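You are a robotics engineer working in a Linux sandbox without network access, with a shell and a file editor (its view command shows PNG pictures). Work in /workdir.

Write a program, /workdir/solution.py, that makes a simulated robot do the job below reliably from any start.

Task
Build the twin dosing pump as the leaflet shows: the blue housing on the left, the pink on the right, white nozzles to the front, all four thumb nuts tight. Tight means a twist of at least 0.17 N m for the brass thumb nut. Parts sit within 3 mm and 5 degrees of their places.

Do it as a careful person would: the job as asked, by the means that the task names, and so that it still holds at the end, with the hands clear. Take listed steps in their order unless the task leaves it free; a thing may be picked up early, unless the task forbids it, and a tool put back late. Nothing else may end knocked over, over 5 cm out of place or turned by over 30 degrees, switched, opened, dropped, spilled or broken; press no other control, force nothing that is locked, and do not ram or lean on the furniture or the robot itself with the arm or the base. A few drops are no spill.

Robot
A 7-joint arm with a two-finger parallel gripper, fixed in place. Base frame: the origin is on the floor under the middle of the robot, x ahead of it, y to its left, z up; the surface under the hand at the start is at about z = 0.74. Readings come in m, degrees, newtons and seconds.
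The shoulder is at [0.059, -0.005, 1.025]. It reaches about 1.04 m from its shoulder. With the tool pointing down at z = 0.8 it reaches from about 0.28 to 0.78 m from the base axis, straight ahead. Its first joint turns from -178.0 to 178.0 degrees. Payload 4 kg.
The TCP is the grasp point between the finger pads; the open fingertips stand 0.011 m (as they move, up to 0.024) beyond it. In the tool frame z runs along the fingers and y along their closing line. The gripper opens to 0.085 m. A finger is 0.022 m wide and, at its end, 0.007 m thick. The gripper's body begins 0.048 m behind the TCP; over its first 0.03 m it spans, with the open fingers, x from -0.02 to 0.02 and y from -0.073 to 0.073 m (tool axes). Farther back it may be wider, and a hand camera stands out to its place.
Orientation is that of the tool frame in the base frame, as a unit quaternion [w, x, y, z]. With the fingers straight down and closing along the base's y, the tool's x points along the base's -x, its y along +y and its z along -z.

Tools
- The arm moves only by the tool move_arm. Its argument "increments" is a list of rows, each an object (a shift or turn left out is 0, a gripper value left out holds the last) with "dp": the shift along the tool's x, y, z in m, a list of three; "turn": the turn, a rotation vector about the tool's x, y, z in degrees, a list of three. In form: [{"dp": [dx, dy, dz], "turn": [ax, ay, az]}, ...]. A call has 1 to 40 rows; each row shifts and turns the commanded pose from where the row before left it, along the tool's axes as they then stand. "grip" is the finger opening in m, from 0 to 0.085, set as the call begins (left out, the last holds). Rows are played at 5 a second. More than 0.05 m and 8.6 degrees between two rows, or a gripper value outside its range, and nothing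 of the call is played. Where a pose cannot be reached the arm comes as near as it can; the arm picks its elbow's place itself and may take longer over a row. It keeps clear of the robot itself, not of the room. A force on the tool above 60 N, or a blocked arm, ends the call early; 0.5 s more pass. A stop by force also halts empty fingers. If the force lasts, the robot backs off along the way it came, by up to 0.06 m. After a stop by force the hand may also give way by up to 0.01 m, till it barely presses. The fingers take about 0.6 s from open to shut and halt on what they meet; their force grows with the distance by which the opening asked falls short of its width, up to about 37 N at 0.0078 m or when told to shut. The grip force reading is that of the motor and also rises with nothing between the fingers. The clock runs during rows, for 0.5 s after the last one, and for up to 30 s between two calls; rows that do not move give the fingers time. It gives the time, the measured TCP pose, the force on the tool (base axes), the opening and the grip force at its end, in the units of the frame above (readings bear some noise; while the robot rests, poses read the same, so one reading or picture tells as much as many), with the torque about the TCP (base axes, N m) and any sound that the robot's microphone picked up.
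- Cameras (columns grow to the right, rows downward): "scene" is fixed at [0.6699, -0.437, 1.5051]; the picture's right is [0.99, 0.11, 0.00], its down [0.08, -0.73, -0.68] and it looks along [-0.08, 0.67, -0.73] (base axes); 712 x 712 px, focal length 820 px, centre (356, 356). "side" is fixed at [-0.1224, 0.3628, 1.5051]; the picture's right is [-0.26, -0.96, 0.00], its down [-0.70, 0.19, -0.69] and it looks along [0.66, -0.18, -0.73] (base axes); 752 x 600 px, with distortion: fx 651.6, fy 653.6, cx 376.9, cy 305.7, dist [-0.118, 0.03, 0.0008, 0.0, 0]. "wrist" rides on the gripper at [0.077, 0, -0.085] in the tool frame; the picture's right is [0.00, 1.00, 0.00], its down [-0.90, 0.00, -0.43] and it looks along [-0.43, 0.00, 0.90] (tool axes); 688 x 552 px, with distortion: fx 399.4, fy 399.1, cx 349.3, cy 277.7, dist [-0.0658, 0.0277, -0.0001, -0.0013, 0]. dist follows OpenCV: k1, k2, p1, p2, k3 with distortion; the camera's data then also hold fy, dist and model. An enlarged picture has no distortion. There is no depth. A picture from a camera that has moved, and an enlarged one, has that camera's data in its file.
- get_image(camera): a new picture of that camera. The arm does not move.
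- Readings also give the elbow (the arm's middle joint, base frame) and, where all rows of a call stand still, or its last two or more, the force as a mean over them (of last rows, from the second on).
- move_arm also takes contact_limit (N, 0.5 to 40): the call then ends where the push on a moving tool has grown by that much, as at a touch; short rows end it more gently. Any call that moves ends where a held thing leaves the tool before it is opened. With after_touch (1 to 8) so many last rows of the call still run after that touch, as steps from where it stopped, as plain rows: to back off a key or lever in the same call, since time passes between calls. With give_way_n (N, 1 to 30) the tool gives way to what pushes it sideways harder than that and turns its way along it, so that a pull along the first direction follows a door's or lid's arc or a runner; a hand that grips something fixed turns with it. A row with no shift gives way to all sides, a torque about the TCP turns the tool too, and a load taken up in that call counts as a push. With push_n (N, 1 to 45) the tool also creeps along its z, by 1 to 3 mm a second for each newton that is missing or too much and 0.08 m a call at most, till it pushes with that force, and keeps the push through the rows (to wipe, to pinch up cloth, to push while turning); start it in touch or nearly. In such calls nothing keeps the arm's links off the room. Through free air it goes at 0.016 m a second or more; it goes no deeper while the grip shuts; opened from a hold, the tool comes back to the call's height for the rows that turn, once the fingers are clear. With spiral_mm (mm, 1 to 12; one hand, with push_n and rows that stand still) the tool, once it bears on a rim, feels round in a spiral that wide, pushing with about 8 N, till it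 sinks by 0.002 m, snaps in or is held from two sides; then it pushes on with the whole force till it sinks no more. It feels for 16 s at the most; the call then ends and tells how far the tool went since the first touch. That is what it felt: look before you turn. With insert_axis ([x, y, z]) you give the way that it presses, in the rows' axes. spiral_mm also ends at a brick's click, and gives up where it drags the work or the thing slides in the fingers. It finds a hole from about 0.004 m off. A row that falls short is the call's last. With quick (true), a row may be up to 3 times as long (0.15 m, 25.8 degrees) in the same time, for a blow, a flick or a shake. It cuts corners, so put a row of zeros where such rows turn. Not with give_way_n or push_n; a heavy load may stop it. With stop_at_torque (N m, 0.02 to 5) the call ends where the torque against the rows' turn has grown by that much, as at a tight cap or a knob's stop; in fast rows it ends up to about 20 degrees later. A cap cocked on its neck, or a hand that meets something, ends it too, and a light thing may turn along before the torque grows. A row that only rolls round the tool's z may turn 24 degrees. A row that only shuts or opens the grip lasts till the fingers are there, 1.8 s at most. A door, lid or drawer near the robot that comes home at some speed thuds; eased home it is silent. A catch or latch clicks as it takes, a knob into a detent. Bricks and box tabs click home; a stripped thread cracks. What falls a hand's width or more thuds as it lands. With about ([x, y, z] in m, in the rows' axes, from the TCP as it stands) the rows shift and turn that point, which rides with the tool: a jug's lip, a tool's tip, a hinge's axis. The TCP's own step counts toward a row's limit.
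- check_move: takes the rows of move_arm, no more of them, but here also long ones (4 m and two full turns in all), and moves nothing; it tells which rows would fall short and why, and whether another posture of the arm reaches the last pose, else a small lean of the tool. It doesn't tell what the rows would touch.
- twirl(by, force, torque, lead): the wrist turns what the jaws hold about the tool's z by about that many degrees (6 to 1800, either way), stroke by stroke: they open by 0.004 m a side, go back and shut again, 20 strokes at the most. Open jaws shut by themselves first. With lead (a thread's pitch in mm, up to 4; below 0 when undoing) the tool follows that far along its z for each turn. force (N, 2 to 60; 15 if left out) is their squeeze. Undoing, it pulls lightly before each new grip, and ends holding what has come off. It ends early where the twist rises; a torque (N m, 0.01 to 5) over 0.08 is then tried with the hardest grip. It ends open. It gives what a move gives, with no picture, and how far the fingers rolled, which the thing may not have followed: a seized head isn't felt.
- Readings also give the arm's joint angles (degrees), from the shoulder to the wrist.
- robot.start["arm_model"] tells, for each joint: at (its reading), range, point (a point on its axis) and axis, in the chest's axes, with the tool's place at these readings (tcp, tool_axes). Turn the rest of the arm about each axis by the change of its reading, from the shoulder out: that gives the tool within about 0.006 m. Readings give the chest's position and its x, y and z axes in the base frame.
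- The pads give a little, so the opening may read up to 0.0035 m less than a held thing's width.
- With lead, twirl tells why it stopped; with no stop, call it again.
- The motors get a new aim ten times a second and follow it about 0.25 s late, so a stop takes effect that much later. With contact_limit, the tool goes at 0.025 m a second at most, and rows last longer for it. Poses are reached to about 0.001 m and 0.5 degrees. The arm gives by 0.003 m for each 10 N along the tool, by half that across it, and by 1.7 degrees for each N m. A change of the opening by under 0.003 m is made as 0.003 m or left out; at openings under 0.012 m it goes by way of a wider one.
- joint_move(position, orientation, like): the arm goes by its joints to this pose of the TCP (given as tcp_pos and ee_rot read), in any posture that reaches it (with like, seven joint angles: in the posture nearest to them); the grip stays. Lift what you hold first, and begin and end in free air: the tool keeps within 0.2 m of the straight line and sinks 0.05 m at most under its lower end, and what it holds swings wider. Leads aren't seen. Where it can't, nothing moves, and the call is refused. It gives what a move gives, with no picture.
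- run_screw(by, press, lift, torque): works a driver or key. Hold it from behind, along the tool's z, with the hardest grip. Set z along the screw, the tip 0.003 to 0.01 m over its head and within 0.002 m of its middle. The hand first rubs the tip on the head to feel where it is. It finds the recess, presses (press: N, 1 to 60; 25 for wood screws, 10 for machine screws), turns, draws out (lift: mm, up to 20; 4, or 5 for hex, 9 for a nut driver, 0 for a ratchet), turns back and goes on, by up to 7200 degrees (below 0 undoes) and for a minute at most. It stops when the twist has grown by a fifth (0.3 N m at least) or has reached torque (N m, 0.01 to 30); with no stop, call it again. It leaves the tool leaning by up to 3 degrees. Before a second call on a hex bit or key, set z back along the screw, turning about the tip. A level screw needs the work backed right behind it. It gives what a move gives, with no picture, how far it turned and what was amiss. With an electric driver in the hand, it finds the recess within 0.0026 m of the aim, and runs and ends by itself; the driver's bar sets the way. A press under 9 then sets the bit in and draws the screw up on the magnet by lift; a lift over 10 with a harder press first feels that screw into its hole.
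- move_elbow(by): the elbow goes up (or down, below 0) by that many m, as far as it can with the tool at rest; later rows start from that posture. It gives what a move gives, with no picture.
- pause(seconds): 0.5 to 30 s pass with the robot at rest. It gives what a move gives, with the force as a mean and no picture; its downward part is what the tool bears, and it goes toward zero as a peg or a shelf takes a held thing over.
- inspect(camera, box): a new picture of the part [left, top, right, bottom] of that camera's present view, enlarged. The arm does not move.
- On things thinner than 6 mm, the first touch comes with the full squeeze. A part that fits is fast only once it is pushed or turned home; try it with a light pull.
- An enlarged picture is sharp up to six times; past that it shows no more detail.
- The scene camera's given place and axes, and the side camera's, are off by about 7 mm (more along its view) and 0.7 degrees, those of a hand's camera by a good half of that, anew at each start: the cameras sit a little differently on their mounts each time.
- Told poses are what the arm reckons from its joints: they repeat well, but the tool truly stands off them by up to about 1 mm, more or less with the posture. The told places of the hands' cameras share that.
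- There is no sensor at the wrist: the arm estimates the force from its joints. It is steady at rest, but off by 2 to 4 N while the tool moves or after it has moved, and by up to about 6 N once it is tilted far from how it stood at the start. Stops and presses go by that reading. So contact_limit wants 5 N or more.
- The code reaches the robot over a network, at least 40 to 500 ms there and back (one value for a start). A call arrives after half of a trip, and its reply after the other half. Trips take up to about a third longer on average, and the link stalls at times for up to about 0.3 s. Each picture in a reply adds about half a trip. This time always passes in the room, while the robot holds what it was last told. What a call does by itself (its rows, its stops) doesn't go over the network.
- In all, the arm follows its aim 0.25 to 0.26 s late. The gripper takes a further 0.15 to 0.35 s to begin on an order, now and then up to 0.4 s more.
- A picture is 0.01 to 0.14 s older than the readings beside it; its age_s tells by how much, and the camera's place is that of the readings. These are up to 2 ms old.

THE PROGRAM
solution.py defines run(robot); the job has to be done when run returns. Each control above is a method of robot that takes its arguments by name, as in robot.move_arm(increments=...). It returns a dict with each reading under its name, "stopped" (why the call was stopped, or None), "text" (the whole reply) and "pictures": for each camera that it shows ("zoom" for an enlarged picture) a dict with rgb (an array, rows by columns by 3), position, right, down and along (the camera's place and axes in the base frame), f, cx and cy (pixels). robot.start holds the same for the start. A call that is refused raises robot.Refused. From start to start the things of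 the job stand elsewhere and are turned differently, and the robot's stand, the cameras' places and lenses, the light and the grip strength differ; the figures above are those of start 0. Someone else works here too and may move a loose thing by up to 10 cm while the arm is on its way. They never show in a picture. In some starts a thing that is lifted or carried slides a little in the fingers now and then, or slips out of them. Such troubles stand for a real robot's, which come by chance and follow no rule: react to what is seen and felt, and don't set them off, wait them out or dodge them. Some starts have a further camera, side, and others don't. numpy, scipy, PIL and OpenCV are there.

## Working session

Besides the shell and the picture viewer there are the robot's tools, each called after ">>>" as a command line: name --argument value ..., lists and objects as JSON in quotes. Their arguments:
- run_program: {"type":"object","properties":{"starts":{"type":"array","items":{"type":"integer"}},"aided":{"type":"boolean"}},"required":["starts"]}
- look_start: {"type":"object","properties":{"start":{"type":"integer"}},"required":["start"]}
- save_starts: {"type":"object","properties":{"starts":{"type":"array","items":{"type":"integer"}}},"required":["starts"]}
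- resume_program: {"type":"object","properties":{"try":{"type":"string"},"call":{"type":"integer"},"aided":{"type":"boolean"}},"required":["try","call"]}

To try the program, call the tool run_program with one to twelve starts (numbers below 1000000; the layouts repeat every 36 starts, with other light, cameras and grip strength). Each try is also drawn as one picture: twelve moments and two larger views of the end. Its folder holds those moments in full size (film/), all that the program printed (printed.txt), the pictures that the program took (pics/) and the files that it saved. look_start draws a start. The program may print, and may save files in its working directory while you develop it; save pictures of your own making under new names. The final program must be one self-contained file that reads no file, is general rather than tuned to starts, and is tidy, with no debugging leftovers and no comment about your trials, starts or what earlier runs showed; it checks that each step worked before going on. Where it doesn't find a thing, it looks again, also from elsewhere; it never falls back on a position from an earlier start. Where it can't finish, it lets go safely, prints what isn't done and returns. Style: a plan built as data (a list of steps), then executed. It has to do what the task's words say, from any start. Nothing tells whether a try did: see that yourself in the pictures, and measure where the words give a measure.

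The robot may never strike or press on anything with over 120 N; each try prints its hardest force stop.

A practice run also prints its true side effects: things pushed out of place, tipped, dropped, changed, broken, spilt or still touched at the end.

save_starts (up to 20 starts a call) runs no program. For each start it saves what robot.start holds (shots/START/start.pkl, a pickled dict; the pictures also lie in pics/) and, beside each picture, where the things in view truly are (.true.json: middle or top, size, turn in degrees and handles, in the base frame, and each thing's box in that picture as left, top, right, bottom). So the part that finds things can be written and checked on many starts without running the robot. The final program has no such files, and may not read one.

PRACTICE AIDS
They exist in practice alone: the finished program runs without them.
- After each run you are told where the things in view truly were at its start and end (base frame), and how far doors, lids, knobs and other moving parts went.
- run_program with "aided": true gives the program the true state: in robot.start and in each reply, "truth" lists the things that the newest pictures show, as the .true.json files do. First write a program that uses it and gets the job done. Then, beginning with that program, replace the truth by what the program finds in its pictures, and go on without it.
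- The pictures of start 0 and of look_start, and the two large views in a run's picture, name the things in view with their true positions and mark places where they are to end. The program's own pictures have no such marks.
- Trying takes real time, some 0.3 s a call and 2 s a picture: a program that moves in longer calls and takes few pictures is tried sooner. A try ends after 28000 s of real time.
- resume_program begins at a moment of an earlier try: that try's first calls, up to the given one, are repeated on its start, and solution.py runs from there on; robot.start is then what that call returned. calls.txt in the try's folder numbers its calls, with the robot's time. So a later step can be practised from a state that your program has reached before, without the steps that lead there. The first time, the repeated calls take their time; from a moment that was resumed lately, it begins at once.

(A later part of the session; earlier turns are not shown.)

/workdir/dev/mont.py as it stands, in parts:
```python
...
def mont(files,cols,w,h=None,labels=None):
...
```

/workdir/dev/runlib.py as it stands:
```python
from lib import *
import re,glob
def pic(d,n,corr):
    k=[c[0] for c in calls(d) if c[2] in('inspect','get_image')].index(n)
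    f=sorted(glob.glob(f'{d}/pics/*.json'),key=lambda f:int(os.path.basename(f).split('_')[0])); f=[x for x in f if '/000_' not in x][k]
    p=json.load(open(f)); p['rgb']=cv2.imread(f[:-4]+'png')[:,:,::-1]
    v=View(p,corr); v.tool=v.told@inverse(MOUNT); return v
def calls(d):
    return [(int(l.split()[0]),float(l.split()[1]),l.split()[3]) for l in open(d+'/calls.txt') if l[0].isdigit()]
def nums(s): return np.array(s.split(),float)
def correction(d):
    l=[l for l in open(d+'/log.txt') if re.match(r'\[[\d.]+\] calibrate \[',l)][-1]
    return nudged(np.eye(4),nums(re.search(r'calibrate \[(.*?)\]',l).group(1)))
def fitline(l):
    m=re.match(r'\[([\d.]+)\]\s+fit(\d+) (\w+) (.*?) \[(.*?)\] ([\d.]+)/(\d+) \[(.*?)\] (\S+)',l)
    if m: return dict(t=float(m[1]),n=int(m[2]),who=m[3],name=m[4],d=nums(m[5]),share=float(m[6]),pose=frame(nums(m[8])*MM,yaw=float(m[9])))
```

View /workdir/dev/m1.png

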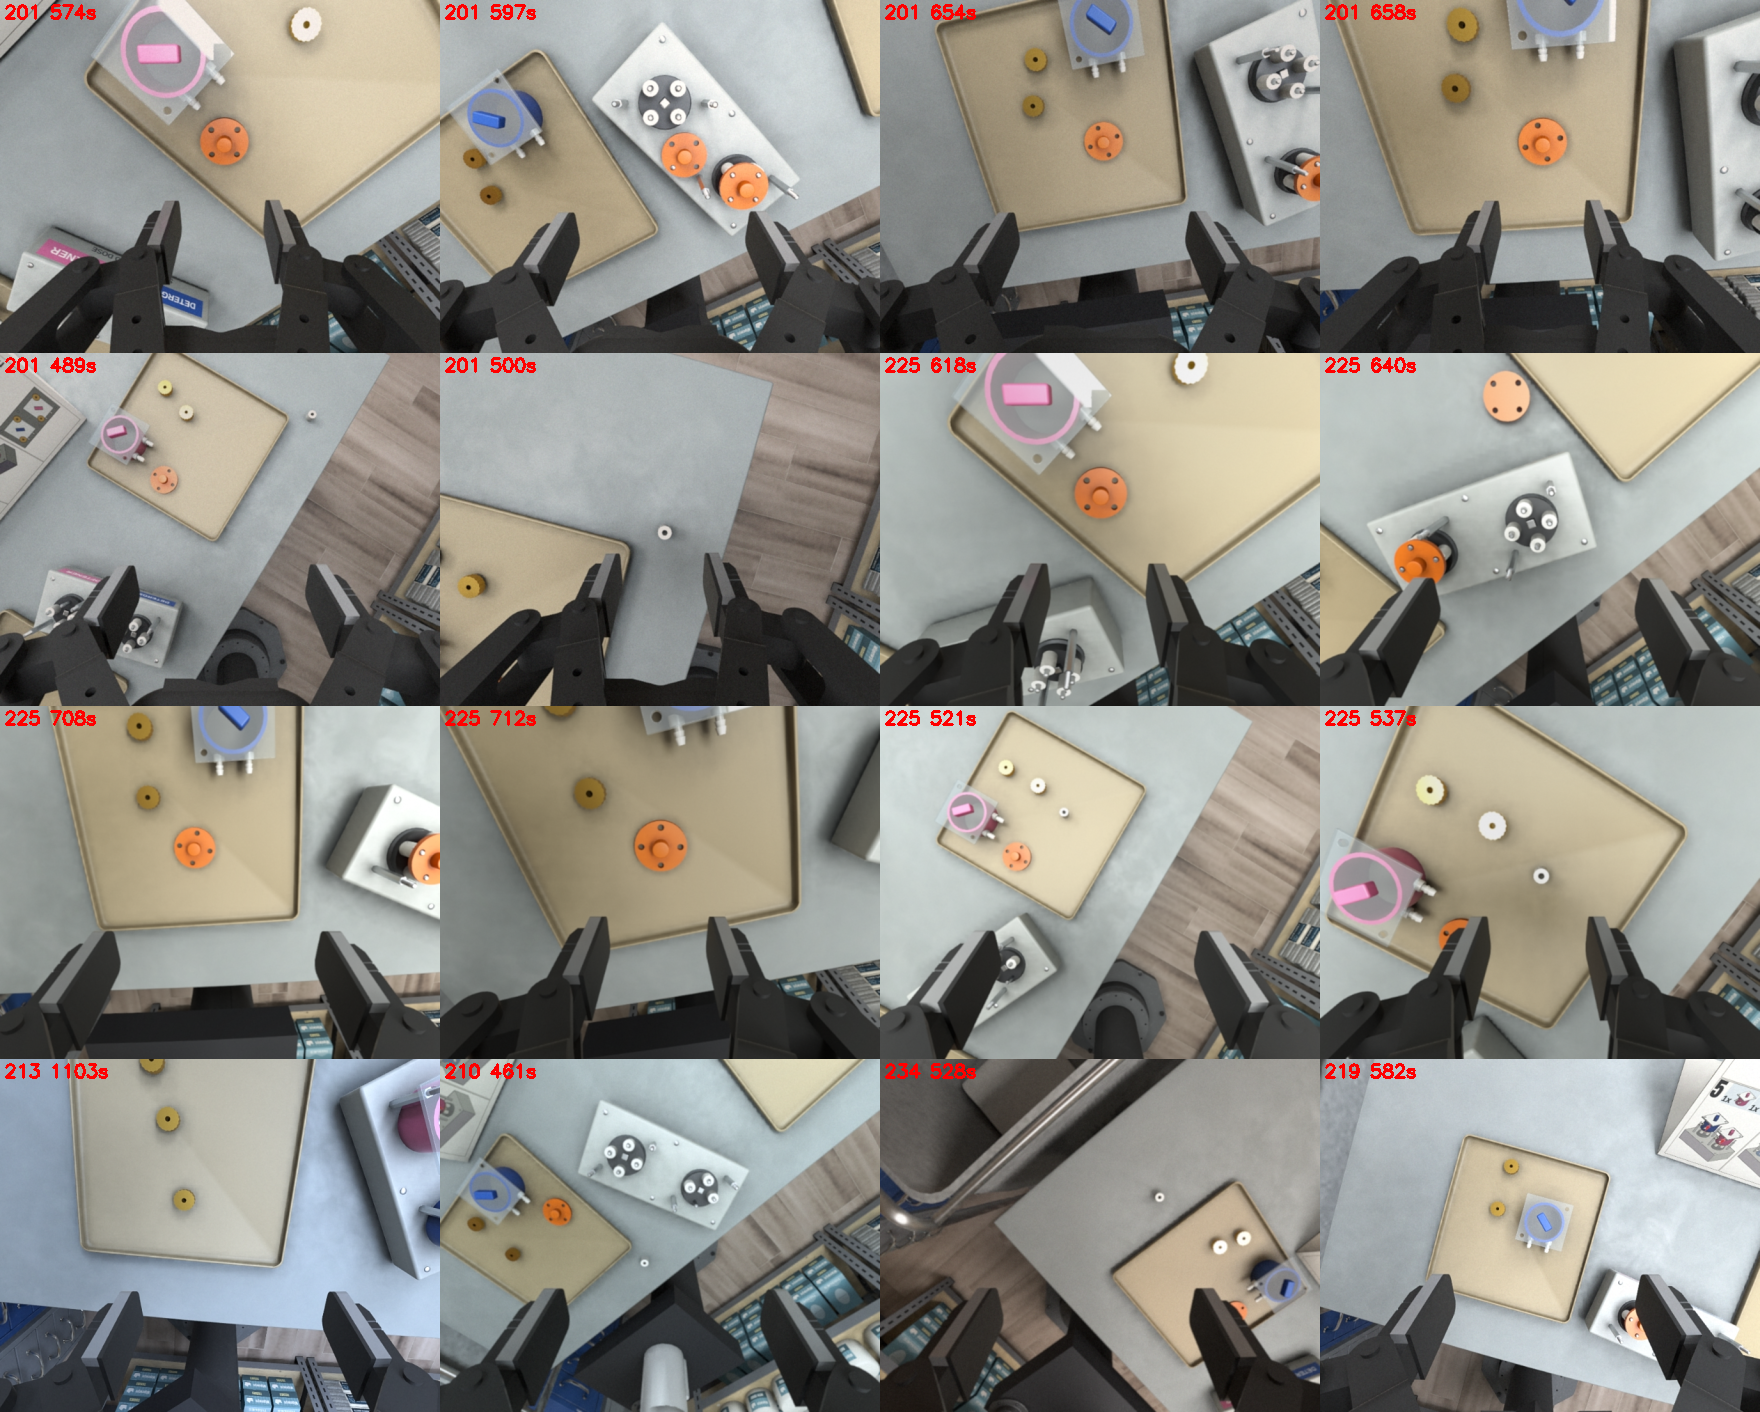

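```bash
cd /workdir/dev; python3 - <<'E'
from runlib import *
def shots(s,t0,t1,kinds=('get_image',)):
    d=f'/workdir/runs/033_start{s}'
    return [(f'{s} {c[1]:.0f}s',pic(d,c[0],np.eye(4)).rgb[:,:,::-1].copy()) for c in calls(d) if c[2] in kinds and t0<=c[1]<=t1]
S=shots(213,1078,1102.5,('get_image','inspect'))+shots(213,1102,1139)+shots(222,580,616)
cv2.imwrite('m1.png',mont([x[1] for x in S],4,400,320,[x[0] for x in S])); print(len(S))
print([c for c in calls('/workdir/runs/033_start213') if 1078<c[1]<1104 and c[2]!='check_move'])
E
cmp ../solution.py ../runs/033_start222/solution.py && echo same
```

```text
9
[(606, 1078.8, 'move_arm'), (607, 1079.1, 'get_image'), (608, 1080.1, 'inspect'), (610, 1083.0, 'move_arm'), (611, 1086.9, 'move_arm'), (612, 1087.2, 'inspect'), (613, 1089.0, 'move_arm'), (614, 1091.0, 'move_arm'), (615, 1092.3, 'move_arm'), (616, 1093.3, 'move_arm'), (617, 1095.1, 'move_arm'), (618, 1095.4, 'inspect'), (619, 1097.8, 'move_arm'), (620, 1098.8, 'move_arm'), (621, 1100.1, 'move_arm'), (622, 1103.1, 'move_arm'), (623, 1103.4, 'get_image')]
same
```

View /workdir/dev/m1.png

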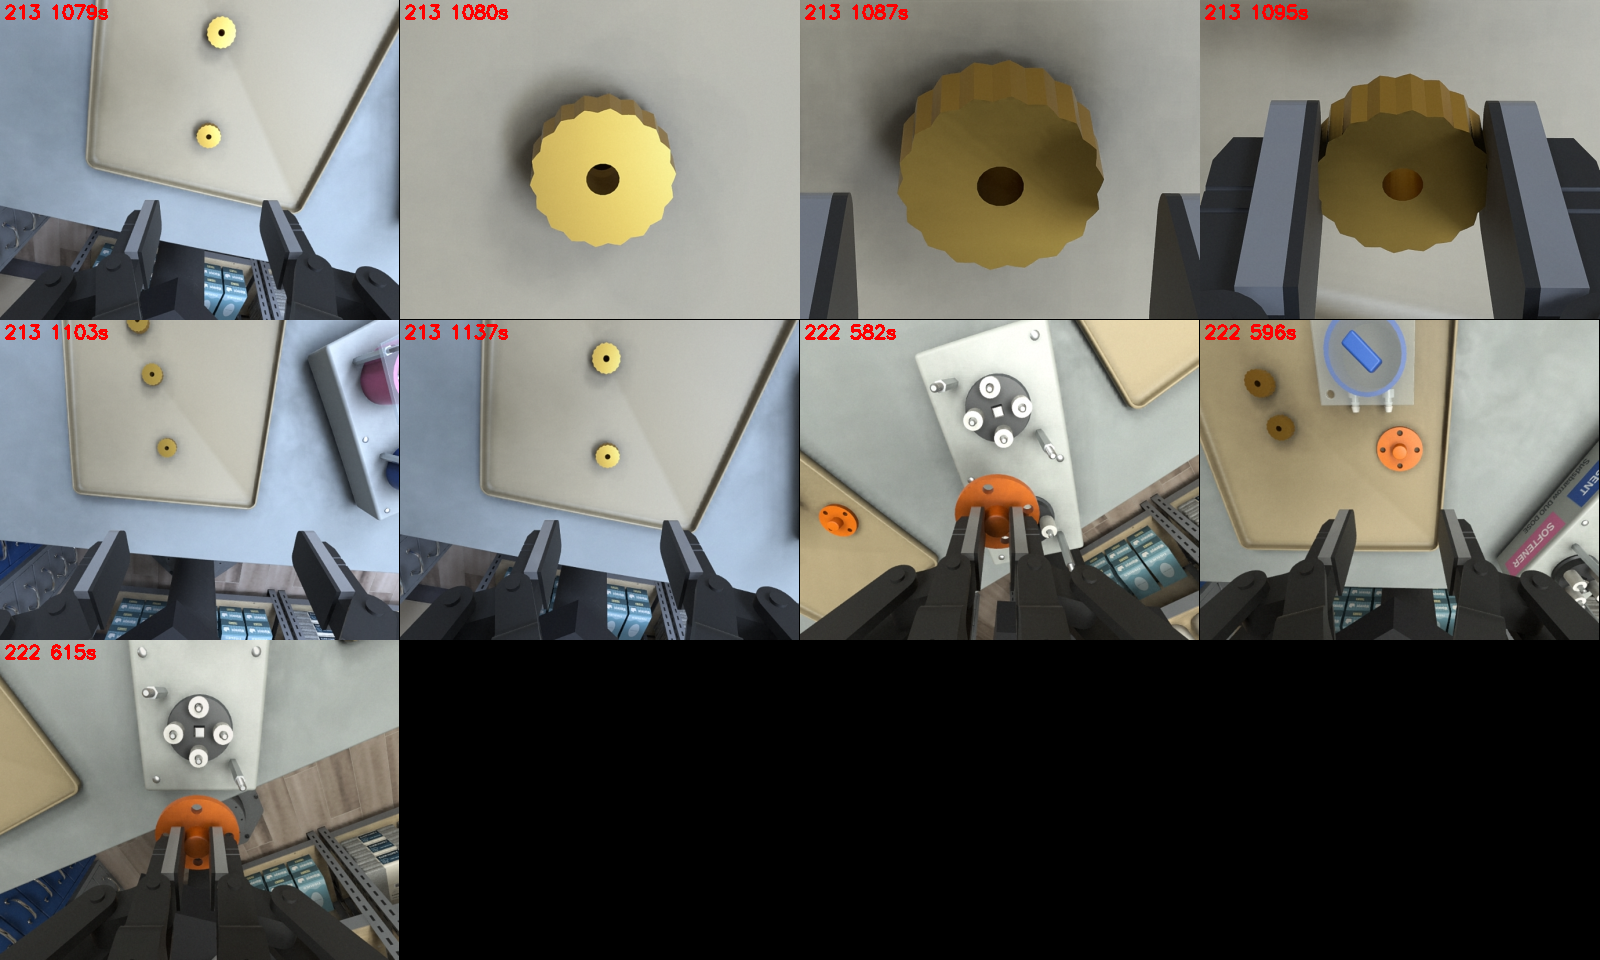

